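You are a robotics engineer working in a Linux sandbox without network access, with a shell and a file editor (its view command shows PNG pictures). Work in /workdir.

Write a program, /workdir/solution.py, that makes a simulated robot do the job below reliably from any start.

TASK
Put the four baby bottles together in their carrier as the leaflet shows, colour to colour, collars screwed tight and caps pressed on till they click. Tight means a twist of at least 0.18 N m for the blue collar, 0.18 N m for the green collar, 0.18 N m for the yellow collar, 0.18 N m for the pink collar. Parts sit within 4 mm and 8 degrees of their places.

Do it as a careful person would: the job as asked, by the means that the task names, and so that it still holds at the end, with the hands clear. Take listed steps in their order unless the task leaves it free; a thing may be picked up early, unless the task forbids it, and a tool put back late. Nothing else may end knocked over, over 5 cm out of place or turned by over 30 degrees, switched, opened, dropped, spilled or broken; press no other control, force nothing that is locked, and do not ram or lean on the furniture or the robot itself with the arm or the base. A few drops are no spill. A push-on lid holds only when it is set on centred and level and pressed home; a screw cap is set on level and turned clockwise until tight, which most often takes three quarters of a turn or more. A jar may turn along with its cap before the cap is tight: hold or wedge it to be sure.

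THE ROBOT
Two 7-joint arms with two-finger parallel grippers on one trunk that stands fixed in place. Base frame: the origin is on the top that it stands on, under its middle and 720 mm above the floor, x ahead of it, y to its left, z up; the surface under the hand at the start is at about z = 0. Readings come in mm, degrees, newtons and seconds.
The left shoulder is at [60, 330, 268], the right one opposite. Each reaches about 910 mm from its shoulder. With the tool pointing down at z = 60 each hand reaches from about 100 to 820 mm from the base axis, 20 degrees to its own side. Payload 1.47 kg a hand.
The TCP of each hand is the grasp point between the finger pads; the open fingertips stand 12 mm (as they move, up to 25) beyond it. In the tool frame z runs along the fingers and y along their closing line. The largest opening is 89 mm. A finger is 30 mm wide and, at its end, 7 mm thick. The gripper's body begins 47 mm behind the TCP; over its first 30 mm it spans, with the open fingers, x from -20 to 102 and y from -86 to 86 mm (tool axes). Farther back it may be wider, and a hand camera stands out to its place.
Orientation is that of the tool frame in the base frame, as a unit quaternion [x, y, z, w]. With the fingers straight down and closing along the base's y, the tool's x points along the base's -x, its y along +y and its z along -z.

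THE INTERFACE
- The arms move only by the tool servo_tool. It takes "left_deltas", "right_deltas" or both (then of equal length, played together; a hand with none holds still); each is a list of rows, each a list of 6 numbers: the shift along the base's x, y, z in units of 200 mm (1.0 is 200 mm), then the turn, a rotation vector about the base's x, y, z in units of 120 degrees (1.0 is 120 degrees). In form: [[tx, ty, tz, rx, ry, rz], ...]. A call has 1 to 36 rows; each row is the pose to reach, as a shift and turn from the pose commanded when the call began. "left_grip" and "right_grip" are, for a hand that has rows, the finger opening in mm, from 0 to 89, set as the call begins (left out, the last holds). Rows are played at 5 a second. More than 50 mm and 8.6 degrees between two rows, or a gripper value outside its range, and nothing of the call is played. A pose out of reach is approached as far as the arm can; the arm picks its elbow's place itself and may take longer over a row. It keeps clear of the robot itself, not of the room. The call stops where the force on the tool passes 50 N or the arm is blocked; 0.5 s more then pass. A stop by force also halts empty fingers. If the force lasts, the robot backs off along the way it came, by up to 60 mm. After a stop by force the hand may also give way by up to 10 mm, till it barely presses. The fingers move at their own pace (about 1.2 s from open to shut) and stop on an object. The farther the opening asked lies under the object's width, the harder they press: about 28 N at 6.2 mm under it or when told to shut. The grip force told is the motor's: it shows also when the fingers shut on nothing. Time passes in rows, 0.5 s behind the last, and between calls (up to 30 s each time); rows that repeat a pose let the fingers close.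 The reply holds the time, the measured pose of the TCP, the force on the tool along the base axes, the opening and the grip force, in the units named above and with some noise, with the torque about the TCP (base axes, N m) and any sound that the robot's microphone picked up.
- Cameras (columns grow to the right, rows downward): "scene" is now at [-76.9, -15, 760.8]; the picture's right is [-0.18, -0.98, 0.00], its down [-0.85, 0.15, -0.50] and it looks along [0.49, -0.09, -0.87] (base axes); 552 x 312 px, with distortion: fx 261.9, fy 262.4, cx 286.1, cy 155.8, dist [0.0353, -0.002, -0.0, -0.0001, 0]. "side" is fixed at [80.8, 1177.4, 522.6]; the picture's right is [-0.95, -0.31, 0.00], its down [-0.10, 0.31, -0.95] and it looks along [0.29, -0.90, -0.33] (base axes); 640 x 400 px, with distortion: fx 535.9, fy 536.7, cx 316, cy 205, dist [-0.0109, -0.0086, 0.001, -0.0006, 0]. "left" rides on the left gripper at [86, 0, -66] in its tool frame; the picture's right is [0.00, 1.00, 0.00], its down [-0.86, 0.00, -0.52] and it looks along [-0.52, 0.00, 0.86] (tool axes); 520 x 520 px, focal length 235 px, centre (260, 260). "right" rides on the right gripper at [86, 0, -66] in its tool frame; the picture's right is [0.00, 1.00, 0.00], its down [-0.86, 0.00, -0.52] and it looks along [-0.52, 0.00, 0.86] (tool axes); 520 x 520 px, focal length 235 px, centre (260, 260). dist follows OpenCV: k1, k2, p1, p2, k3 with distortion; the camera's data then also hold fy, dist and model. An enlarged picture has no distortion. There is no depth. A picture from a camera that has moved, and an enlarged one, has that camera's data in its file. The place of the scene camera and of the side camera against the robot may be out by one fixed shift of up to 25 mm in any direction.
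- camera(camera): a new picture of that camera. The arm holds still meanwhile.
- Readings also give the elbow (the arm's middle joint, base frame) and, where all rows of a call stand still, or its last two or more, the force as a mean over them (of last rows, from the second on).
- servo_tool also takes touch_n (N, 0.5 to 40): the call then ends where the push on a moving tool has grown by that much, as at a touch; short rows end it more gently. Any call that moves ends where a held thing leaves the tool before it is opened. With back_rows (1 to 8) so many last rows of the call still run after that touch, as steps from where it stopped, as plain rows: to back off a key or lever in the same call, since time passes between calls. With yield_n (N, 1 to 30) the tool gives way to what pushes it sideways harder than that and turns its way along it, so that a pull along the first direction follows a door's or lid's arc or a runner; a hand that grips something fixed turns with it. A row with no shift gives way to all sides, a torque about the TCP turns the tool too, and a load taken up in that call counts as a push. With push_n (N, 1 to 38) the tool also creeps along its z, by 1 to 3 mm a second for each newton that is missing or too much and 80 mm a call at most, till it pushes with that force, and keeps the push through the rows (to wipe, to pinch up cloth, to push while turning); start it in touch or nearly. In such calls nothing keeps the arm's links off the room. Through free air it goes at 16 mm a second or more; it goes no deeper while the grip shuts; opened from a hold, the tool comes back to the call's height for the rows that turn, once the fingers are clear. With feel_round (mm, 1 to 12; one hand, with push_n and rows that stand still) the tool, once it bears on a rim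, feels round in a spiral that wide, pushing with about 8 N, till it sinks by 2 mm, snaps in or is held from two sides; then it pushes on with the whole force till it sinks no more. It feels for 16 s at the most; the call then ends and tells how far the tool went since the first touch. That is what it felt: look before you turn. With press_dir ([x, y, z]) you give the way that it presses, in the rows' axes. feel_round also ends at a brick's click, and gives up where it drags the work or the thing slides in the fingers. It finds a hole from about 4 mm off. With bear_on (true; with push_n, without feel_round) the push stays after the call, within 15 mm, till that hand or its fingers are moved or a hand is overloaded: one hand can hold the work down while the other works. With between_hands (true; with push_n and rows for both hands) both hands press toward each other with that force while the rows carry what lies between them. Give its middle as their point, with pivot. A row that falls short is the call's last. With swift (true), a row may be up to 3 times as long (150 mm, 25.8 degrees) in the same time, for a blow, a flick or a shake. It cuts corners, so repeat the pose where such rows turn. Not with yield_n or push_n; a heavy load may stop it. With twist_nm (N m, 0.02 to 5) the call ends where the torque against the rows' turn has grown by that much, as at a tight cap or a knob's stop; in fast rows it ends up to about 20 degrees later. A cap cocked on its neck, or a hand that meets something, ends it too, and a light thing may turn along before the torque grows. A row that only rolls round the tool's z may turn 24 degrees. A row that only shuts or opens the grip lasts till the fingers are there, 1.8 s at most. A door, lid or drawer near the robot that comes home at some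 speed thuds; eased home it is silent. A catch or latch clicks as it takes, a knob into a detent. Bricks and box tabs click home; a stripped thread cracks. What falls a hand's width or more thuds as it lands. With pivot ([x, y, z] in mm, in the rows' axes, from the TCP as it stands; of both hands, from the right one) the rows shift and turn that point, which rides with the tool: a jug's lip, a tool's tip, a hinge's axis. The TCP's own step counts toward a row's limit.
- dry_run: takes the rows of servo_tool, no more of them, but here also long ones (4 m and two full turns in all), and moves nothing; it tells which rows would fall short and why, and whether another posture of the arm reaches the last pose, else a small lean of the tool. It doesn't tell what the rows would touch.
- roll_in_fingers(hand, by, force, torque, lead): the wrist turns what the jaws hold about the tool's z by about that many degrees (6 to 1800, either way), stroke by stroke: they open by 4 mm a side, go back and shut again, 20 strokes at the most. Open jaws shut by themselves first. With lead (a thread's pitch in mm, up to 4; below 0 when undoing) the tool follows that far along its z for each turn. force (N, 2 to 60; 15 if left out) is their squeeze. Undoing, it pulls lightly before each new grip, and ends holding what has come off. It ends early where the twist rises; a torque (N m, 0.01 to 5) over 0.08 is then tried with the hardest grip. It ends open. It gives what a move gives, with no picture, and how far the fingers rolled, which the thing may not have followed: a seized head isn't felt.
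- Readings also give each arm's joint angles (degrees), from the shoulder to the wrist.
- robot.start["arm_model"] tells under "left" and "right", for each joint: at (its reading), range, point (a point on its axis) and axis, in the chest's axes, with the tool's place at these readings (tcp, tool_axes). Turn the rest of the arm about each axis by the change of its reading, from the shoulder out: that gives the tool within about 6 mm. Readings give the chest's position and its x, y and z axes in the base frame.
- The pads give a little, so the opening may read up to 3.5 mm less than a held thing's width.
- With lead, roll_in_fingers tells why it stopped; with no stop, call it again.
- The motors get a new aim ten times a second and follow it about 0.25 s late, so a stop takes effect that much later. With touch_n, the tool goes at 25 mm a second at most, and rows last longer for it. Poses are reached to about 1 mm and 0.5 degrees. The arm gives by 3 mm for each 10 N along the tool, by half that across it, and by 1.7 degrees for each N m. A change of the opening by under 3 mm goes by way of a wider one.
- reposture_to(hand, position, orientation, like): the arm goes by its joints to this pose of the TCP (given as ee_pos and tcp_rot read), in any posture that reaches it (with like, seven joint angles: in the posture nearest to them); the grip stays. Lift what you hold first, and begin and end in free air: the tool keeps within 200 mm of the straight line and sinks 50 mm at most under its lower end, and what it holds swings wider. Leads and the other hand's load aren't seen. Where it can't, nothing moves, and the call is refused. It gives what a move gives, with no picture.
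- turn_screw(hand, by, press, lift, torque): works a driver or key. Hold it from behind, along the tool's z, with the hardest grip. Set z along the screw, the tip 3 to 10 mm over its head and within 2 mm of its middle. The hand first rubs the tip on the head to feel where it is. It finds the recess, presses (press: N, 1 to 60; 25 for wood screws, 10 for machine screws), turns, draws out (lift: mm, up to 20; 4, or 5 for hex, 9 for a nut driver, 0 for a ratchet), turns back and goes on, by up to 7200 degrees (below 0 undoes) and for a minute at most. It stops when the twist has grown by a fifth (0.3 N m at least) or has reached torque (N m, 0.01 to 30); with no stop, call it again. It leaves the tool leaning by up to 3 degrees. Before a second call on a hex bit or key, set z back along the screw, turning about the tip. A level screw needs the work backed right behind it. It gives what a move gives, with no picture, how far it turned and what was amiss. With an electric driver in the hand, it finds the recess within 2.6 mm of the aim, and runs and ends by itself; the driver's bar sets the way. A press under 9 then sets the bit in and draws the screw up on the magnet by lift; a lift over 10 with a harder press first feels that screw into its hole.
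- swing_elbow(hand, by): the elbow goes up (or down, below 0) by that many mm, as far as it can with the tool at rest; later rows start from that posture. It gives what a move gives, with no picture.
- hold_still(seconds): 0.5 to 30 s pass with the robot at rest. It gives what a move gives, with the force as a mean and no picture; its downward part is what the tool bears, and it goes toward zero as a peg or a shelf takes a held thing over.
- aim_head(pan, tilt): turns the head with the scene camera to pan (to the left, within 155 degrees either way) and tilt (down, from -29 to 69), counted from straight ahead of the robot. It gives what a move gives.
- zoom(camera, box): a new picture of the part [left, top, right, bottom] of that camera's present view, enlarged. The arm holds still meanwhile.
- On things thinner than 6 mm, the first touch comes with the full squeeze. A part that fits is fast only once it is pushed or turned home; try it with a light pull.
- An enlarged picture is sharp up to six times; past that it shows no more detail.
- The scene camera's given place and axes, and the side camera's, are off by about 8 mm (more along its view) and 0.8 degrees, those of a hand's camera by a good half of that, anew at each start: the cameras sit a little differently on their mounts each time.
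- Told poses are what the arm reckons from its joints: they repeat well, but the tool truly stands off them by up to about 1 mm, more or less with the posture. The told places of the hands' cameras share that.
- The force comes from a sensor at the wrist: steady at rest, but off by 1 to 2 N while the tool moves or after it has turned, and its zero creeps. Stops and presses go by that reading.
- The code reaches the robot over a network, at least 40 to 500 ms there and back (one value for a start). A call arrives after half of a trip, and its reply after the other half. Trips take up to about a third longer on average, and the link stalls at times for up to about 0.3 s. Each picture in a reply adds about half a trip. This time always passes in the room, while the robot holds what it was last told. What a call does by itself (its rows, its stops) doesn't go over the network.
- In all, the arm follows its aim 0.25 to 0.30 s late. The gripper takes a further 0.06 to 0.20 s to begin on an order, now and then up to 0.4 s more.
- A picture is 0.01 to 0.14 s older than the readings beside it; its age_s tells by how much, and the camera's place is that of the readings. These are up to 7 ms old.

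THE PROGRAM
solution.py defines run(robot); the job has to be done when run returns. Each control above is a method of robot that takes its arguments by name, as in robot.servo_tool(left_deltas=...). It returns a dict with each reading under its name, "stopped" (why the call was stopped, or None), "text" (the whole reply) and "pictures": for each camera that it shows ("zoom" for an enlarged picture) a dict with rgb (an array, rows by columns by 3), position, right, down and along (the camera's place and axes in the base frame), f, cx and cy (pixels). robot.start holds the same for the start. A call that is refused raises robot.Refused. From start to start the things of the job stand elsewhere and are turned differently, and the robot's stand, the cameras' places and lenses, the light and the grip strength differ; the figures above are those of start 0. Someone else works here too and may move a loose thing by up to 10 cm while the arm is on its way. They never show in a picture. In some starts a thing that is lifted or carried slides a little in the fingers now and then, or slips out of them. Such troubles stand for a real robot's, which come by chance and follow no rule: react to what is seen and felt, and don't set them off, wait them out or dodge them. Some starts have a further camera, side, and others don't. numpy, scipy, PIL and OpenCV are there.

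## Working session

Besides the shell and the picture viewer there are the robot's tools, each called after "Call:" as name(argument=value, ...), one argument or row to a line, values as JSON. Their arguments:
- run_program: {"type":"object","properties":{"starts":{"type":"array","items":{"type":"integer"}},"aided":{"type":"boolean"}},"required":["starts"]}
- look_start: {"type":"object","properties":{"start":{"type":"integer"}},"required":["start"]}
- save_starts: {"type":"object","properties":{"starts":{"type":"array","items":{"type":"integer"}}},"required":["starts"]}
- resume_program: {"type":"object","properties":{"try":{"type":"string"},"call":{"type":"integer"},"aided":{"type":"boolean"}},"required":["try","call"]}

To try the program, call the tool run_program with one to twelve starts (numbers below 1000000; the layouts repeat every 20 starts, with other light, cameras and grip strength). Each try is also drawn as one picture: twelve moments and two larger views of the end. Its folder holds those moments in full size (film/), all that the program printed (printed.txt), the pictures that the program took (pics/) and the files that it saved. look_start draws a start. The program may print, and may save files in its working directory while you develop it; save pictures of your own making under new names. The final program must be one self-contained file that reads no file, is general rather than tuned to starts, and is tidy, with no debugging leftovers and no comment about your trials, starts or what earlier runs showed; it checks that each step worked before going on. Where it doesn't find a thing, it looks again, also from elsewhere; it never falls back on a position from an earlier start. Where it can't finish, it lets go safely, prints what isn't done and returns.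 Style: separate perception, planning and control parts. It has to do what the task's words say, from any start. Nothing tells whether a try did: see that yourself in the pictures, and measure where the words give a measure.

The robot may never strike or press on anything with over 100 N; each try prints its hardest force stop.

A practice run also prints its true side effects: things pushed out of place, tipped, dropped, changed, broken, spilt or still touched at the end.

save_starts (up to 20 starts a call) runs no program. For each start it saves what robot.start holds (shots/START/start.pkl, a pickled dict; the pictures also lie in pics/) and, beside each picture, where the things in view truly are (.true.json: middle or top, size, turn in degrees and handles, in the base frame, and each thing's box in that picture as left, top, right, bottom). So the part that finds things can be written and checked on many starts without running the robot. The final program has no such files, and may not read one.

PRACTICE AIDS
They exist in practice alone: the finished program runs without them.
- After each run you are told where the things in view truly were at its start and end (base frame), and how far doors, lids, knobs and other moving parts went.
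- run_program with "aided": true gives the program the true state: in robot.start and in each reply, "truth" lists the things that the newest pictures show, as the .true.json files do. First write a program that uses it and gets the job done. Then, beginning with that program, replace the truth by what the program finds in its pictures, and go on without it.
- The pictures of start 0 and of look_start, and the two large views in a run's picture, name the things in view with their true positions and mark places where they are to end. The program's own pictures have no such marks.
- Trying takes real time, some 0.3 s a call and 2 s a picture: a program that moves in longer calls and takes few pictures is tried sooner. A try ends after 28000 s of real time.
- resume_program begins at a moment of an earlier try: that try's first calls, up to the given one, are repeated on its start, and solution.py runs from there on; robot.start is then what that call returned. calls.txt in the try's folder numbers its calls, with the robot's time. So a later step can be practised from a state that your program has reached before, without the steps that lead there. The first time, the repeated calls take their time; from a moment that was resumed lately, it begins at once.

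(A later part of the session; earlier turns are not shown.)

```bash
cd /workdir && cat src/e_plan.py
```

```text
# ======================================================================================
# Planning
# ======================================================================================


class Chain:
    """One arm's kinematics, for many postures at once."""
    READY = np.array([0.0, 0.0, 0.0, 110.0, 0.0, 70.0, 0.0])

    def __init__(self, model, chest):
        self.at = np.radians(model["at"])
        self.low, self.high = np.radians(np.add(model["range"], [6, -6])).T
        self.pivots, self.axes = np.add(model["point"], chest), unit(model["axis"])
        self.tool = Pose(np.add(model["tcp"], chest), Rotation.from_matrix(np.transpose(model["tool_axes"])).as_matrix())
        self.base = self.pivots[0] * [1, 1, 0]
        self.side = np.sign(self.base[1])

    def forward(self, joints):
        """The tool's places and rotations, and each joint's pivot and axis."""
        rotation, shift = np.tile(np.eye(3), (len(joints), 1, 1)), 0.0
        pivots, axes = [], []
        for pivot, axis, turn in zip(self.pivots, self.axes, (joints - self.at).T):
            pivots.append(rotation @ pivot + shift)
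            axes.append(rotation @ axis)
            rotation = rotation @ Rotation.from_rotvec(np.outer(turn, axis)).as_matrix()
            shift = pivots[-1] - rotation @ pivot
        return rotation @ self.tool.position + shift, rotation @ self.tool.rotation, np.stack(pivots, 1), np.stack(axes, 1)

    def usual(self, pose):
        """A posture near the one in which the arm usually takes that pose."""
        azimuth = bearing(pose.backed(150).position - self.base)
        roll = (pose.attitude[0] - azimuth) % 360 - 180
        return self.READY + self.side * np.array([-azimuth, 0, 0, 0, 0, 0, roll])

    def solve(self, poses):
        """Joint angles for the poses, and which of the poses they reach."""
        places, rotations = map(np.array, zip(*poses))
        joints = np.radians([self.usual(pose) for pose in poses])
        for _ in range(30):
            place, rotation, pivots, axes = self.forward(joints)
            miss = np.c_[(places - place) / 300, Rotation.from_matrix(rotations @ rotation.mT).as_rotvec()]
            levers = np.concatenate([np.cross(axes, place[:, None] - pivots) / 300, axes], 2)
            for _ in range(2):
                step = (levers @ np.linalg.solve(levers.mT @ levers + 1e-3 * np.eye(6), miss[..., None]))[..., 0]
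                levers[((joints <= self.low) & (step < 0)) | ((joints >= self.high) & (step > 0))] = 0
            joints = np.clip(joints + step / np.maximum(np.abs(step).max(1, keepdims=True) / 0.4, 1), self.low, self.high)
        forearms = np.linspace(pivots[:, 3], pivots[:, 5], 8)
        clear = Trunk.post_distance(forearms).min(0) > 70
        return np.degrees(joints), clear & (np.linalg.norm(miss, axis=1) * 300 < 1.0)


@cache
def hand_cloud(opening):
    """Points (x, y, z, room wanted round it) on the outside of the hand and the wrist, in the tool frame."""
    cloud = [(0.0, 0.0, z, 62.0) for z in range(-170, -300, -40)]
    for low, high in gripper_boxes(opening):
        spacing, room = (8, 1.5) if high[2] > -40 else (14, 6.0)
        grid = np.array(list(product(*(np.linspace(a, b, int((b - a) / spacing) + 2) for a, b in zip(low, high)))))
        cloud += [(*point, room) for point in grid[box_distance(grid, low, high) > -1e-6]]
    return np.array(cloud)


def placed(cloud, poses):
    return np.array([cloud[:, :3] @ rotation.T + position for position, rotation in poses])


def clearances(cloud, poses, bodies, ample=20.0):
    """For each pose and each body, the room left between the body and a cloud that rides on the tool."""
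    points = placed(cloud, poses)
    wanted = np.broadcast_to(cloud[:, 3], points.shape[:2])
    room = np.empty((len(poses), len(bodies)))
    for k, body in enumerate(bodies):
        offset = points - body.middle
        near = np.einsum("ijk,ijk->ij", offset, offset) < (body.size + ample + wanted) ** 2
        gaps = np.full(near.shape, ample)
        gaps[near] = body.distance(points[near]) - wanted[near]
        room[:, k] = gaps.min(1)
    return room


@dataclass
class Grip:
    """A part as it sits in the tool frame, the width the fingers close to, and how awkward that is."""
    held: Part
    width: float
    effort: float = 0.0

    @staticmethod
    def on(part, lean, height, offset, bite, effort):
        """The fingers pinch the part at that height, offset along their width and bite behind their tips."""
        axis = about([0, 1, 0], -lean) @ -UP
        width = 2 * part.shape.radius_at(height + np.linspace(-bite, 2, 8)).max()
        pinch = np.array([offset, 0.0, finger_reach(width) - bite])
        return Grip(replace(part, origin=pinch - height * axis, axis=axis), width, effort)

    def near(self, part, rotation):
        """The tool pose that holds the part so, turned as little as may be from that rotation."""
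        rotation = swing(rotation @ self.held.axis, part.axis) @ rotation
        return Pose(part.origin - rotation @ self.held.origin, rotation)

    def fall(self, goal):
        """How far over a standing goal the part must be let go for the hand to stay off the table."""
        cloud = hand_cloud(round(self.width))
        overhang = ((self.held.origin - cloud[:, :3]) @ self.held.axis + cloud[:, 3]).max() - goal.origin[2]
        return min(overhang + 0.5, 12.0) if goal.tilt < 1 and overhang > 0 else 0.0

    def pads(self, opening):
        """Points in the tool frame that the fingertips sweep as they shut."""
        across = np.linspace(self.width - 2, opening + 2, 3) / 2
        return np.array(list(product((-12, -4, 4, 12), [*across, *-across], finger_reach(self.width) - np.arange(0, 21, 7))))

    def poses(self, part):
        """The tool poses, all round the part's axis, that hold it so."""
        first = self.near(part, Pose.facing(part.origin, bearing(part.axis)).rotation if part.tilt < 170 else np.eye(3))
        return [self.near(part, about(part.axis, turn) @ first.rotation) for turn in range(0, 360, 15)]


def upright_grips(part):
    """Grips from over the part's top that leave its foot free."""
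    lowest = {"bottle": 95.5, "teat": 11.3, "collar": 2.5, "cap": 11.0}[part.kind]
    for lean in (0, 10, -10, 20, -20, 28, -28):
        offset, (cos, sin, _) = -7 * np.clip(lean / 20, -1, 1), np.abs(heading(lean))
        yield Grip.on(part, lean, lowest + (15 - abs(offset)) * sin + 5 * cos, offset, 5, abs(lean) / 10)


def side_grips(part, leans):
    """Grips at so many degrees to the part's axis, for turning it over."""
    heights = {"bottle": (50, 66), "teat": (8.5,), "collar": (7,), "cap": (15,)}[part.kind]
    for (rank, lean), height, offset, bite in product(enumerate(leans), heights, (0, -8, 8), (10, 5)):
        yield Grip.on(part, lean, height, offset, bite, 0.5 * rank + abs(offset) / 8 + (10 - bite) / 5)


class Stance(NamedTuple):
    """A pose at which to take or leave a part, and how wide to open there."""
    cost: float
    pose: Pose
    opening: float


class Transfer(NamedTuple):
    hand: str
    part: Part
    grip: Grip
    pick: Stance
    goal: Part


STAND_OFF = 65.0
PINCH, FOLD = 36, 90.0
LEAD_IN = {"bottle": 42.0, "teat": 30.0, "collar": 58.0, "cap": 52.0}
RIGHTS_ITSELF = {"bottle": 8, "teat": 22, "collar": 35, "cap": 20}
LIES_AT = {"bottle": 90, "teat": 110, "collar": 90, "cap": 102}


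class GripPlanner:
    """Chooses hands, grips and poses that keep clear of what is on the table."""

    def __init__(self, table, chains):
        self.table, self.chains = table, chains
        self.shunned = []

    def shun(self, hand, pose):
        """Remember that a pose did not work."""
        self.shunned.append((hand, pose))

    def next_transfer(self, part, seat):
        """The transfer that seats the part, else one that brings it nearer to that, else None."""
        def near(body, room):
            gaps = {other: body.distance(other.surface()).min() for other in self.table.loose if other is not part}
            return sorted((other for other, gap in gaps.items() if gap < room), key=gaps.get)

        direct = [] if self.table.ground.towel.touches(part) else [(part, upright_grips(part), [seat])]
        attempts = in_turn(*map(self._clearings, near(seat, 3)), direct, *map(self._clearings, [part, *near(part, 70)]))
        return next(filter(None, (self.transfer(*attempt) for attempt in attempts)), None)

    def _clearings(self, part):
        """Grips and goals for taking the part to another, free place: upright if possible, else nearly so, else on its side."""
        spots = self.free_spots(part)
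        standing = [self._tilted(part, spot, 0) for spot in spots]
        yield part, upright_grips(part), standing
        yield part, side_grips(part, (55, 62, 45, -38)), standing
        if part.tilt > 25:
            teetering = [self._tilted(part, spot, RIGHTS_ITSELF[part.kind], turn).raised(fall)
                         for fall, spot, turn in product((0, 4), spots[:4], (0, 180))]
            yield part, side_grips(part, (86, -56, 76, -62, -46)), teetering
            lying = [self._tilted(part, spot, LIES_AT[part.kind]) for spot in spots]
            yield part, side_grips(part, (90, 110, 135, -135, 145, -145)), lying

    @staticmethod
    def _tilted(part, spot, tilt, turn=0):
        """The part on the table at spot, tilted toward the nearer arm or by a turn off that direction."""
        toward = heading(bearing(Trunk.COLUMNS[int(spot[1] < 0)] - spot[:2]) + turn)
        axis = about(np.cross(UP, toward), tilt) @ UP
        part = replace(part, origin=spot - part.shape.height / 2 * axis, axis=axis)
        return part.raised(-part.lowest)

    def free_spots(self, part, count=10):
        """Bare places with room round them, handy for the arms; close by for a part that may drag the towel along."""
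        spots, towel = self.table.ground.bare_places(35), self.table.ground.towel
        bodies = self.table.things(part) + self.table.fixtures("left")
        room = np.min([towel.gap(spots)] + [body.distance(spots + 10 * UP) for body in bodies], axis=0)
        reach = np.linalg.norm(spots[:, None, :2] - Trunk.COLUMNS, axis=2)
        way = np.linalg.norm(spots - part.middle, axis=1)
        if towel.touches(part):
            cost = way + np.linalg.norm(spots - towel.middle, axis=1) + 2 * np.maximum(70 - room, 0)
        else:
            cost = (np.abs(reach.min(1) - 470) + 2 * np.maximum(reach.max(1) - 680, 0) * (part.tilt < 25)
                    + 0.4 * way + 3 * np.maximum(90 - room, 0))
        chosen = [part.middle]
        for k in np.argsort(cost):
            if room[k] > 50 and len(chosen) <= count and all(np.linalg.norm(spots[k] - c) > 70 for c in chosen):
                chosen.append(spots[k])
        return chosen[1:]

    def transfer(self, part, grips, goals):
        """The best way to bring the part to one of the goals with one of the grips, or None."""
        best, least = None, np.inf
        options = [(grip.effort + np.linalg.norm(part.middle - chain.base) / 300, hand, grip)
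                   for grip in grips for hand, chain in self.chains.items()]
        for effort, hand, grip in sorted(options, key=lambda option: option[0]):
            pick = effort + 0.5 < least and self.stance(hand, grip, part, part)
            for rank, goal in enumerate(goals if pick else []):
                fall = grip.fall(goal)
                cost, goal = effort + pick.cost + 0.3 * rank + fall / 4, goal.raised(fall) if fall else goal
                drop = cost + 0.5 < least and self.stance(hand, grip, goal, part)
                if drop and cost + drop.cost < least:
                    best, least = Transfer(hand, part, grip, pick, goal), cost + drop.cost
        return best

    def stance(self, hand, grip, part, *gone):
        """The best pose round the part's axis for that grip, with a way in and a way out, or None."""
        chain, things, fixtures = self.chains[hand], self.table.things(*gone), self.table.fixtures(hand)
        poses = [pose for pose in grip.poses(part) if self._tenable(chain, pose, grip.width)]
        if not poses:
            return None
        ways = [pose.backed(STAND_OFF) for pose in poses] + [pose.raised(LEAD_IN[part.kind]) for pose in poses]
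        joints, reached = chain.solve(poses + ways)
        strain = np.where(reached, self._strain(joints), np.inf).reshape(3, -1).max(0)
        strain += [self._doubt(hand, pose) + self._sight_cost(pose.backed(STAND_OFF), part, things) for pose in poses]
        stances = []
        for spare, effort in ((14, 0.0), (7, 2.0)):
            opening = round(grip.width + spare)
            open_ways = clearances(hand_cloud(opening), ways, things + fixtures).min(1).reshape(2, -1).min(0) > 2
            effort += 20 * self.table.ground.towel.covers(placed(grip.pads(opening), poses)).mean(1)
            costs = np.where(open_ways, strain + effort + self._crowding(poses, opening, part, things + fixtures), np.inf)
            stances += [Stance(cost, pose, opening) for cost, pose in zip(costs, poses) if cost < np.inf]
            if costs.min() < 2:
                break
        return min(stances, key=lambda stance: stance.cost, default=None)

    def _turns(self, hand, places, opening, bodies):
        """Poses, clockwise from one to the next, that point down at the first place, and the cost of each.

        The cost is infinite unless the hand, turned so, can be at all the places."""
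        chain = self.chains[hand]
        yaws = bearing(places[0] - chain.base) + np.arange(315, 30, -15)
        poses = [Pose.facing(place, yaw) for place in places for yaw in yaws]
        joints, reached = chain.solve(poses)
        clear = clearances(hand_cloud(opening), poses, bodies + self.table.fixtures(hand)).min(1) > 2
        costs = np.where(reached & clear, self._strain(joints), np.inf).reshape(len(places), -1).max(0)
        return poses[:len(yaws)], costs

    def stroke(self, part, tcp, opening):
        """The hand, the first pose and the angle of the longest clockwise turn that can be made straight over the part."""
        beside = [t for t in self.table.things() if np.linalg.norm((t.middle - part.middle)[:2]) > 20]
        strokes = []
        for hand in HANDS:
            poses, costs = self._turns(hand, [tcp, tcp + 40 * UP], opening, beside)
            for run in (list(run) for free, run in groupby(range(len(poses)), lambda k: costs[k] < np.inf) if free):
                cost = -len(run) / 4 + costs[run].min() + self._doubt(hand, poses[run[0]]) + (hand == "left")
                strokes.append((cost, hand, poses[run[0]], 15.0 * (len(run) - 1)))
        return min(strokes, key=lambda stroke: stroke[0])[1:] if strokes else None

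    def fold(self, place, shift):
        """The hand, and a pose near place, with which the towel can be pinched, lifted and carried by shift; or None."""
        towel = self.table.ground.towel
        spots = towel.cells[towel.depths > 10]
        for spot in spots[np.argsort(np.linalg.norm(spots - place, axis=1))[:600:5]]:
            tcp = spot + finger_reach(PINCH) * UP
            for hand in HANDS:
                poses, costs = self._turns(hand, [tcp, tcp + FOLD * UP, tcp + shift + FOLD / 2 * UP], PINCH, self.table.things())
                cost, pose = min(((cost + self._doubt(hand, pose), pose) for cost, pose in zip(costs, poses)), key=lambda c: c[0])
                if cost < 10:
                    return hand, pose
        return None

    @staticmethod
    def _tenable(chain, pose, width):
        """Whether the hand stays over the table, leans no more than it can, and is near enough to its arm."""
        cloud = hand_cloud(round(width))
        return (angle_between(pose.rotation[:, 2], -UP) < 66 and (placed(cloud, [pose])[0, :, 2] - cloud[:, 3]).min() > 0
                and np.linalg.norm(pose.backed(247).position - chain.pivots[1]) < 730)

    @staticmethod
    def _strain(joints):
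        """The cost of each posture's nearness to the arm's limits."""
        swivel, elbow, wrist = np.abs(joints[:, [2, 3, 6]]).T
        return wrist / 400 + np.maximum([swivel - 25, 40 - elbow, 2 * (elbow - 168), wrist - 140], 0).sum(0) / 8

    def _doubt(self, hand, pose):
        tried = sum(who == hand and (pose.apart(failed) < (40, 25)).all() for who, failed in self.shunned)
        return 12.0 * tried + (angle_between(pose.rotation[:, 2], -UP) / 50) ** 2

    def _sight_cost(self, hover, part, things):
        """How much the things beside the part, and the towel, hide of it and of what it stands on."""
        line = np.linspace(part.middle * [1, 1, 0] + 10 * UP, part.middle, 6)
        eye = hover.position + hover.rotation @ [86, 0, -66]
        beside = [t for t in things if isinstance(t, Part) and 30 < np.linalg.norm((t.middle - part.middle)[:2]) < 130]
        veiled = self.table.ground.towel.covers(part.middle + np.outer(range(10, 70, 10), unit(eye - part.middle)))
        return 3.0 * (blocked(line, eye, beside).mean() + veiled.mean())

    def _crowding(self, poses, opening, part, bodies):
        """The cost of the open hand's nearness to the bodies at each pose; infinite where it would touch them."""
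        cloud = hand_cloud(opening)
        room = clearances(cloud, poses, bodies)
        points = placed(cloud, poses)
        sunk = np.maximum(self.table.ground.height(points) - points[..., 2], 0).max(1)
        cost = (np.maximum(10 - room, 0) ** 2).sum(1) / 20 + sunk / 4
        return np.where((room.min(1) > 0) & (clearances(cloud, poses[:1], [part]) > -1).all(), cost, np.inf)


class RoutePlanner:
    """Finds ways for a hand, and what it holds, round its arm's column and over the things on the table."""
    CRUISE = 200.0

    def __init__(self, table, chains):
        self.table, self.chains = table, chains
        self.random = np.random.default_rng(0)

    def routes(self, hand, start, joints, goal, opening, held):
        """Lists of poses that lead from start to goal clear of everything, the plainest first."""
        chain, cloud = self.chains[hand], hand_cloud(round(opening))
        if held:
            cloud = np.r_[cloud, np.pad(held.surface(), ((0, 0), (0, 1)), constant_values=3.0)]
        floor = 0.0 if held or (start.apart(goal) < (60, 20)).all() else self.CRUISE
        first, last = self._polar(chain, start, joints), self._polar(chain, goal, chain.usual(goal))
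        for vias in self._detours(first, last):
            sweep = self._sweep(chain, [first, *vias, last])
            lifts = self._lifts(hand, sweep, cloud, floor)
            if lifts is not None:
                route = [pose.raised(lift) for pose, lift in zip(sweep, lifts)]
                if chain.solve(route[1:])[1].all():
                    yield route + [goal]

    @staticmethod
    def _polar(chain, pose, joints):
        """The pose as azimuth, radius and height about the arm's column, yaw against the azimuth, roll and pitch."""
        offset, (yaw, roll, pitch) = pose.position - chain.base, pose.attitude
        azimuth, wrist = bearing(offset), 180 + chain.side * joints[6]
        return np.array([azimuth, np.hypot(*offset[:2]), offset[2], wrist + (yaw - azimuth - wrist + 180) % 360 - 180, roll, pitch])

    def _detours(self, first, last):
        """Sets of poses to pass through: a straight line, then arcs, then ones drawn at random."""
        thirds = np.linspace(first, last, 4)[1:3]
        least = min(first[1], last[1], 260)
        sag = 0.9 * thirds[:, 1].mean() * (1 - np.cos(np.radians(first[0] - last[0]) / 2))
        for inward in (sag, sag + 60, sag + 140, 0, -80):
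            yield [np.r_[via[0], max(via[1] - inward, least), via[2:]] for via in thirds]
        for _ in range(150):
            ends = [first + self.random.uniform(0, 0.6) * (last - first), last + self.random.uniform(0, 0.6) * (first - last)]
            yield [np.r_[end[0], self.random.uniform(least, max(end[1], 330)), end[2:] + self.random.normal(0, [20, 35, 3, 3])]
                   for end in ends]

    @staticmethod
    def _sweep(chain, knots):
        steps = [knots[0]]
        for a, b in zip(knots, knots[1:]):
            length = np.linalg.norm([np.radians(b[0] - a[0]) * max(a[1], b[1]), *(b - a)[1:3]])
            steps += list(np.linspace(a, b, 2 + int(max(length / 28, np.abs(b - a)[3:].max() / 12)))[1:])
        return [Pose.facing(chain.base + radius * heading(azimuth) + height * UP, azimuth + yaw, roll, pitch)
                for azimuth, radius, height, yaw, roll, pitch in steps]

    def _lifts(self, hand, poses, cloud, floor):
        """How far to raise each pose so that the way rises once and falls once; None where that does not help."""
        things, fixtures = self.table.things(), self.table.fixtures(hand)
        if clearances(cloud, [pose.raised(150) for pose in poses[1:]], fixtures[:1]).min() < -1:
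            return None
        points = placed(cloud, poses)
        ground = self.table.ground.height(points) if self.table.ground else 0.0
        lifts = np.maximum((ground + 20 + cloud[:, 3] - points[..., 2]).max(1), [floor - p.position[2] for p in poses]).clip(0)
        wanted = np.r_[[12.0] * len(things), np.minimum(clearances(cloud, poses[:1], fixtures)[0] - 1, 0)]
        unsure = np.arange(len(poses))
        for _ in range(15):
            unsure = unsure[(clearances(cloud, [poses[k].raised(lifts[k]) for k in unsure], things + fixtures) < wanted).any(1)]
            if not len(unsure):
                rising, falling = np.maximum.accumulate(lifts), np.maximum.accumulate(lifts[::-1])[::-1]
                return ndimage.maximum_filter1d(np.minimum(rising, falling), 3)
            lifts[unsure] += 15
        return None
```

```bash
cd /workdir && cat src/f_control.py src/d_find.py
```

```text
# ======================================================================================
# Control
# ======================================================================================


class Mishap(Exception):
    """A step did not go as planned."""


class Arm:
    """One arm with its gripper and its camera."""
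    GIVE = 0.3

    def __init__(self, robot, hand, readings):
        self.robot, self.hand, self.readings = robot, hand, readings
        self.lens = Lens(robot.start["pictures"][hand], self.pose)
        self.grip = None
        self.clicked = False
        self.slack = np.zeros(3)

    def _reading(self, name):
        return np.array(self.readings[f"{self.hand}_{name}"], float)

    @property
    def pose(self):
        return Pose(self._reading("ee_pos"), Rotation.from_quat(self._reading("tcp_rot")).as_matrix())

    @property
    def joints(self):
        return self._reading("joint angles")

    @property
    def opening(self):
        return float(self._reading("gripper_width"))

    @property
    def force(self):
        return self._reading("contact_force")

    @property
    def twist(self):
        return float(self._reading("moment")[2])

    @property
    def holding(self):
        """Whether the fingers are as far apart as the part that they took is wide."""
        return self.grip is not None and -5 < self.opening - self.grip.width < 4

    def _call(self, control, **arguments):
        try:
            reply = getattr(self.robot, control)(**arguments)
        except self.robot.Refused as refusal:
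            raise Mishap(f"{control} was refused: {refusal}") from None
        self.readings.update(reply)
        self.clicked |= any(line.startswith("heard") and ("snap" in line or "click" in line) for line in reply["text"].splitlines())
        return reply

    def view(self, picture):
        return View(picture, self.lens, self.pose.position, self.opening)

    def look(self):
        return self.view(self._call("camera", camera=self.hand)["pictures"][self.hand])

    def zoom(self, points):
        return self.view(self._call("zoom", camera=self.hand, box=self.lens.frame(self.pose, points))["pictures"]["zoom"])

    def _rows(self, poses):
        """Shifts and turns, in mm and degrees, from where the tool is to each pose."""
        here, rows, last = self.pose, [], np.zeros(3)
        for position, rotation in poses:
            turn = Rotation.from_matrix(rotation @ here.rotation.T).as_rotvec(degrees=True)
            last = min(turn, turn - 360 * unit(turn), key=lambda option: np.linalg.norm(option - last))
            rows.append(np.r_[position - here.position, last])
        return np.array(rows)

    def _deltas(self, rows):
        return {f"{self.hand}_deltas": (np.asarray(rows) / np.repeat([200, 120], 3)).tolist()}

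    def _play(self, rows, opening=None, **options):
        if opening is not None:
            options[f"{self.hand}_grip"] = float(opening)
        reply = self._call("servo_tool", **self._deltas(rows), **options)
        self.slack *= not reply["stopped"]
        return reply

    def _steps(self, poses, stride):
        """Poses along the way through the given ones, a row's length apart."""
        corners = [self.pose, *poses]
        marks = np.r_[0, np.cumsum([(a.apart(b) / (stride, 8.0)).max() + 1e-6 for a, b in zip(corners, corners[1:])])]
        along = np.interp(np.linspace(0, marks[-1], int(marks[-1]) + 2)[1:], marks, np.arange(len(marks)))
        legs = np.minimum(along.astype(int), len(poses) - 1)
        return [corners[leg].toward(corners[leg + 1], share) for leg, share in zip(legs, along - legs)]

    def can_follow(self, poses):
        chosen = [poses[k] for k in np.unique(np.linspace(0, len(poses) - 1, 36).round().astype(int))]
        try:
            return "fall short" not in self.robot.dry_run(**self._deltas(self._rows(chosen)))["text"]
        except self.robot.Refused:
            return False

    def check_grip(self):
        if self.grip and not self.holding:
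            raise Mishap(f"the {self.grip.held.name} is not in the fingers, which stand at {self.opening:.0f} mm")

    def follow(self, poses, opening=None):
        """Go through the poses in free air."""
        while poses:
            poses = self._steps(poses, 24.0 if self.grip else 36.0)
            rows = self._rows(poses[:35])
            sharp = np.linalg.norm(np.diff(rows[:, 3:], axis=0), axis=1) > 8.5
            count = 1 + sharp.argmax() if sharp.any() else len(rows)
            stopped = self._play([*rows[:count], rows[count - 1]], opening)["stopped"]
            self.check_grip()
            if stopped or (self.pose.apart(poses[count - 1]) > (12, 6)).any():
                raise Mishap(f"the {self.hand} hand did not get through: {stopped or 'out of reach'}")
            poses, opening = poses[count:], None

    def feel(self, goal, force, stride=8.0):
        """Go straight to goal, but stop at a touch of that force."""
        rows = self._rows(self._steps([goal], max(stride, self.pose.apart(goal)[0] / 30)))
        self._play([*rows, rows[-1]], touch_n=force)
        self.check_grip()

    def set_opening(self, opening):
        self._play(np.zeros((1, 6)), opening)

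    def pinch(self):
        """Shut the fingers while their tips press lightly on what is under them."""
        self._play(np.zeros((8, 6)), 0, push_n=7)

    def take_posture(self, joints):
        """Go over to the posture nearest to those joint angles, with the tool where it is."""
        self._call("reposture_to", hand=self.hand, position=self._reading("ee_pos").tolist(),
                   orientation=self._reading("tcp_rot").tolist(), like=list(map(float, joints)))
        self.check_grip()

    def bear_down(self, centre, push):
        """Push down over centre, and make up for the arm's giving way sideways under that force."""
        self._play(np.zeros((3, 6)), push_n=min(push, 20))
        shift = (centre - self.pose.position + self.GIVE * self.force) * [1, 1, 0] * max(push / 20, 1)
        self.slack = shift.copy()
        self._play([np.r_[shift * share, 0, 0, 0] for share in (0.4, 0.7, 1, 1)], push_n=push)

    def turn(self, degrees, pace=20.0, **options):
        """Roll the tool clockwise, as seen from behind it; gives the angle made and whether the call was stopped."""
        before, count = self.pose.rotation, int(abs(degrees) / pace) + 1
        rows = [np.r_[0, 0, 0, before[:, 2] * degrees * k / count] for k in range(1, count + 1)]
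        wrist = self.joints[6]
        stopped = self._play([*rows, rows[-1]], **options)["stopped"]
        made = Rotation.from_matrix(before.T @ self.pose.rotation).as_rotvec(degrees=True)[2]
        rough = (self.joints[6] - wrist) * (1 if self.hand == "right" else -1)
        return rough + (made - rough + 180) % 360 - 180, stopped

    def rise(self, height):
        """Go up from the pose last commanded, which after bearing down lies under and beside the tool."""
        self._play([np.r_[height * share * UP - self.slack, 0, 0, 0] for share in (0.7, 1, 1)])
        self.slack = np.zeros(3)


class Towel:
    """The cells of the table over which the pictures, from whatever side, all show cloth."""
    LEVELS = np.arange(3.0, 30.0, 6.0)

    def __init__(self, views, parts):
        near = TableGrid.mosaic(views, lambda v: np.dstack([v.cloth] * 2).astype(np.float32), 15.0)[..., 0] > 0.3
        points = TableGrid.points(0.0)[near][:, None] + np.outer(self.LEVELS, UP)
        seen, shown = np.zeros((2, *points.shape[:2]))
        for view in views if near.any() else ():
            plain = view.sees(points) & (np.linalg.norm(view.eye - points, axis=2) < 2.2 * view.eye[2])
            cloth = view.shows_cloth(points)
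            ask = plain & ~cloth
            plain[ask] = ~blocked(points[ask], view.eye, parts)
            seen, shown = seen + plain, shown + (plain & cloth)
        covered = np.zeros(near.shape, np.uint8)
        covered[near] = (shown > 0.8 * seen).any(1)
        covered = patches(covered, cv2.erode(covered, disc(9)))
        depths = ndimage.distance_transform_edt(covered) * TableGrid.CELL
        self.cells, self.depths = TableGrid.points(0.0)[covered], depths[covered]
        self.heights = covered * np.minimum(15 + depths, 55)
        self.gaps = ndimage.distance_transform_edt(~covered) * TableGrid.CELL + (0 if covered.any() else 1e3)
        self.middle = self.cells.mean(0) if covered.any() else None

    def gap(self, points):
        """How far the cloth is from each point, as seen from above."""
        return TableGrid.lookup(self.gaps, points)

    def touches(self, part):
        return self.gap(part.surface()).min() < 8

    def covers(self, points):
        return TableGrid.lookup(self.heights, points) > points[..., 2]


class Ground:
    """What covers the table: bare wood, a mat, or the towel."""
    MAT = 8.0

    def __init__(self, views):
        def layers(view):
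            red, yellow = view.tones[..., 1], view.tones[..., 2]
            return np.dstack([(np.abs(red - 0.3 * yellow) < 0.09) & (np.abs(yellow) < 0.25), yellow < -0.35]).astype(np.float32)

        self.wood, grey = TableGrid.mosaic(views, layers, 0.0).transpose(2, 0, 1)
        grey = cv2.morphologyEx(np.uint8(grey > 0.6), cv2.MORPH_CLOSE, disc(5))
        self.mats = self.MAT * patches(grey, cv2.erode(grey, disc(25)))
        self.towel = Towel(views, ())

    def height(self, points):
        return np.maximum(TableGrid.lookup(self.mats, points), TableGrid.lookup(self.towel.heights, points))

    def bare_places(self, room):
        """Points well away from the table's edges with that many mm of bare wood all round."""
        free = ndimage.distance_transform_edt((self.wood > 0.6) & (self.towel.heights == 0)) * TableGrid.CELL > room
        top = cv2.fillConvexPoly(np.zeros(free.shape, np.uint8), cv2.convexHull(np.argwhere(free.T).astype(np.int32)), 1)
        free &= ndimage.distance_transform_edt(np.pad(top, 1))[1:-1, 1:-1] * TableGrid.CELL > 70
        return TableGrid.points(0.0)[::6, ::6][free[::6, ::6]]


def find_leaflet(views, ground):
    """The leaflet: a wide, deep patch that is not wood, with wood before it and to both sides."""
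    x, y = np.meshgrid(*[np.arange(-260, 261, TableGrid.CELL)] * 2, indexing="ij")
    half = Leaflet.HALF_WIDTH
    zones = ((x < 0) & (x > -20) & (abs(y) < half), (x > 0) & (x < 130) & (abs(y) < half),
             (x > 0) & (x < 20) & (abs(y) < half), (x > 0) & (x < 30) & (abs(y) > half) & (abs(y) < half + 24))
    template = sum(weight * zone / zone.sum() for weight, zone in zip((1, -1, -1, 1), zones))
    match = cv2.filter2D(ground.wood, -1, template)
    foot = TableGrid.points(0.0)[np.unravel_index(match.argmax(), match.shape)]
    return fit_body(views, Leaflet(foot, np.eye(3)), (), ON_TABLE, (2.0, 1.2))


def best_views(views, point, count):
    """Pictures that show a place large and from different sides."""
    seeing = [v for v in views if v.sees(point + np.array([[0, 0, -12], [0, 0, 12]])).any()]
    chosen = []

    def worth(view):
        novelty = min([angle_between(view.eye - point, v.eye - point) for v in chosen] + [30])
        return (novelty + 5) * view.focal / np.linalg.norm(point - view.eye)

    while seeing and len(chosen) < count:
        chosen.append(max(seeing, key=worth))
        seeing.remove(chosen[-1])
    return chosen


@dataclass
class Sighting:
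    part: Part
    score: float


UNUSUAL = ((0, 12, 25, 65, 80, 110, 125, 160, 175), (0, 0.02, 0.14, 0.14, 0.06, 0.06, 0.14, 0.14, 0.06))


def sight(views, guess, others, stiffness, steps=(3.0, 2.0, 1.2)):
    """Fit a guessed part to the pictures and tell how well it then agrees with them."""
    views = best_views(views, guess.middle, 4)
    part = fit_body(views, guess, others, stiffness, steps)
    evidence = weigh(views, part, others, 1.5)
    sunk, afloat = max(-3 - part.lowest, 0), max(part.lowest - 12, 0)
    doubt = 0.02 * sunk + min(0.01 * afloat, 0.1) + np.interp(part.tilt, *UNUSUAL)
    return Sighting(part.above_table(), evidence.score * min(1.0, evidence.points / 25) - doubt)


def overlapping(a, b):
    core = a.origin + np.outer(np.linspace(0.15, 0.85, 5) * a.shape.height, a.axis)
    return b.distance(core).min() < 0.4 * a.shape.radius


class PartSearch:
    """Looks in pictures for some of the parts, beside the things whose places are known."""
    STANDING = [UP, -UP]
    FALLEN = STANDING + [heading(a) for a in range(0, 360, 30)] + [unit(heading(a) + UP) for a in range(0, 360, 45)]
    SURE, LEAST = 0.55, 0.28

    def __init__(self, views, ground, known, allowed):
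        self.views, self.ground, self.known = views, ground, list(known)
        self.spots = {colour: [] for colour in PAINTS}
        for height in (20.0, 45.0):
            mosaic = TableGrid.mosaic(views, lambda v: v.paints, height)
            for k, colour in enumerate(PAINTS):
                for spot in TableGrid.peaks(mosaic[..., k], height, 0.12, 40):
                    if allowed(spot) and all(np.linalg.norm((spot - s)[:2]) > 14 for s in self.spots[colour]):
                        self.spots[colour].append(spot)

    def find(self, wanted, guesses=()):
        """Sightings of the wanted parts, which are given as (kind, colour); guesses are tried besides the spots."""
        sightings = [sight(self.views, guess, self.known, looseness(6, 12)) for guess in guesses]
        sightings += self._try(set(wanted), self.STANDING, looseness([15, 15, 0.7], 1.0), self.known, 10)
        sure = [s.part for s in self._choose(sightings, wanted) if s.score > self.SURE]
        missing = {w for w in wanted if wanted.count(w) > sum((p.kind, p.colour) == w for p in sure)}
        sightings += self._try(missing, self.FALLEN, looseness([15, 15, 3], 12.0), self.known + sure, 4)
        parts = [s.part for s in self._choose(sightings, wanted)]
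        return [sight(self.views, p, self.known + [o for o in parts if o is not p], looseness(2.0, 3.0), (1.2, 0.3))
                for p in parts]

    def _resting(self, kind, colour, spot, axis):
        """A part with that axis on the table or on the carrier, with the middle of its paint over spot."""
        part = Part(kind, colour, spot - np.mean(SHAPES[kind].painted) * axis, axis)
        part = part.raised(TableGrid.lookup(self.ground.mats, spot) - part.lowest)
        for carrier in (body for body in self.known if isinstance(body, Carrier)):
            while carrier.distance(part.surface()).min() < -2:
                part = part.raised(4)
        return part

    def _try(self, sorts, axes, stiffness, others, most):
        parts = [o for o in others if isinstance(o, Part)]
        sightings = []
        for kind, colour in sorts:
            spots = [s for s in self.spots[colour] if all(p.distance(s[None])[0] > 8 for p in parts)]
            for spot in spots[:most]:
                rough = [sight(self.views, self._resting(kind, colour, spot, axis), others, stiffness, (3.5,))
                         for axis in axes]
                likely = [s.part for s in sorted(rough, key=lambda s: -s.score)[:3] if s.score > 0.08]
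                fine = [sight(self.views, part, others, stiffness) for part in likely]
                sightings += fine + [sight(self.views, s.part.pointing(-s.part.axis), others, stiffness)
                                     for s in fine if abs(s.part.tilt - 90) < 20]
        return sightings

    def _choose(self, sightings, wanted):
        """The set of sightings that explains the pictures best with no two parts in one place."""
        def best(pool, kinds):
            if not pool:
                return []
            first, rest = pool[0], pool[1:]
            options = [best(rest, kinds)]
            if first.part.kind in kinds:
                apart = [s for s in rest if not overlapping(s.part, first.part)]
                at = kinds.index(first.part.kind)
                options.append([first] + best(apart, kinds[:at] + kinds[at + 1:]))
            return max(options, key=lambda option: sum(s.score - self.LEAST for s in option))

        chosen = []
        for colour in PAINTS:
            pool, taken = [], [k for k in self.known if isinstance(k, Part)] + [s.part for s in chosen]
            for sighting in sorted(sightings, key=lambda s: -s.score):
                part = sighting.part
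                rivals = taken + [s.part for s in pool if s.part.kind == part.kind]
                if part.colour == colour and sighting.score > self.LEAST and not any(overlapping(part, r) for r in rivals):
                    pool.append(sighting)
            chosen += best(pool[:9], [kind for kind, paint in wanted if paint == colour])
        return chosen
```

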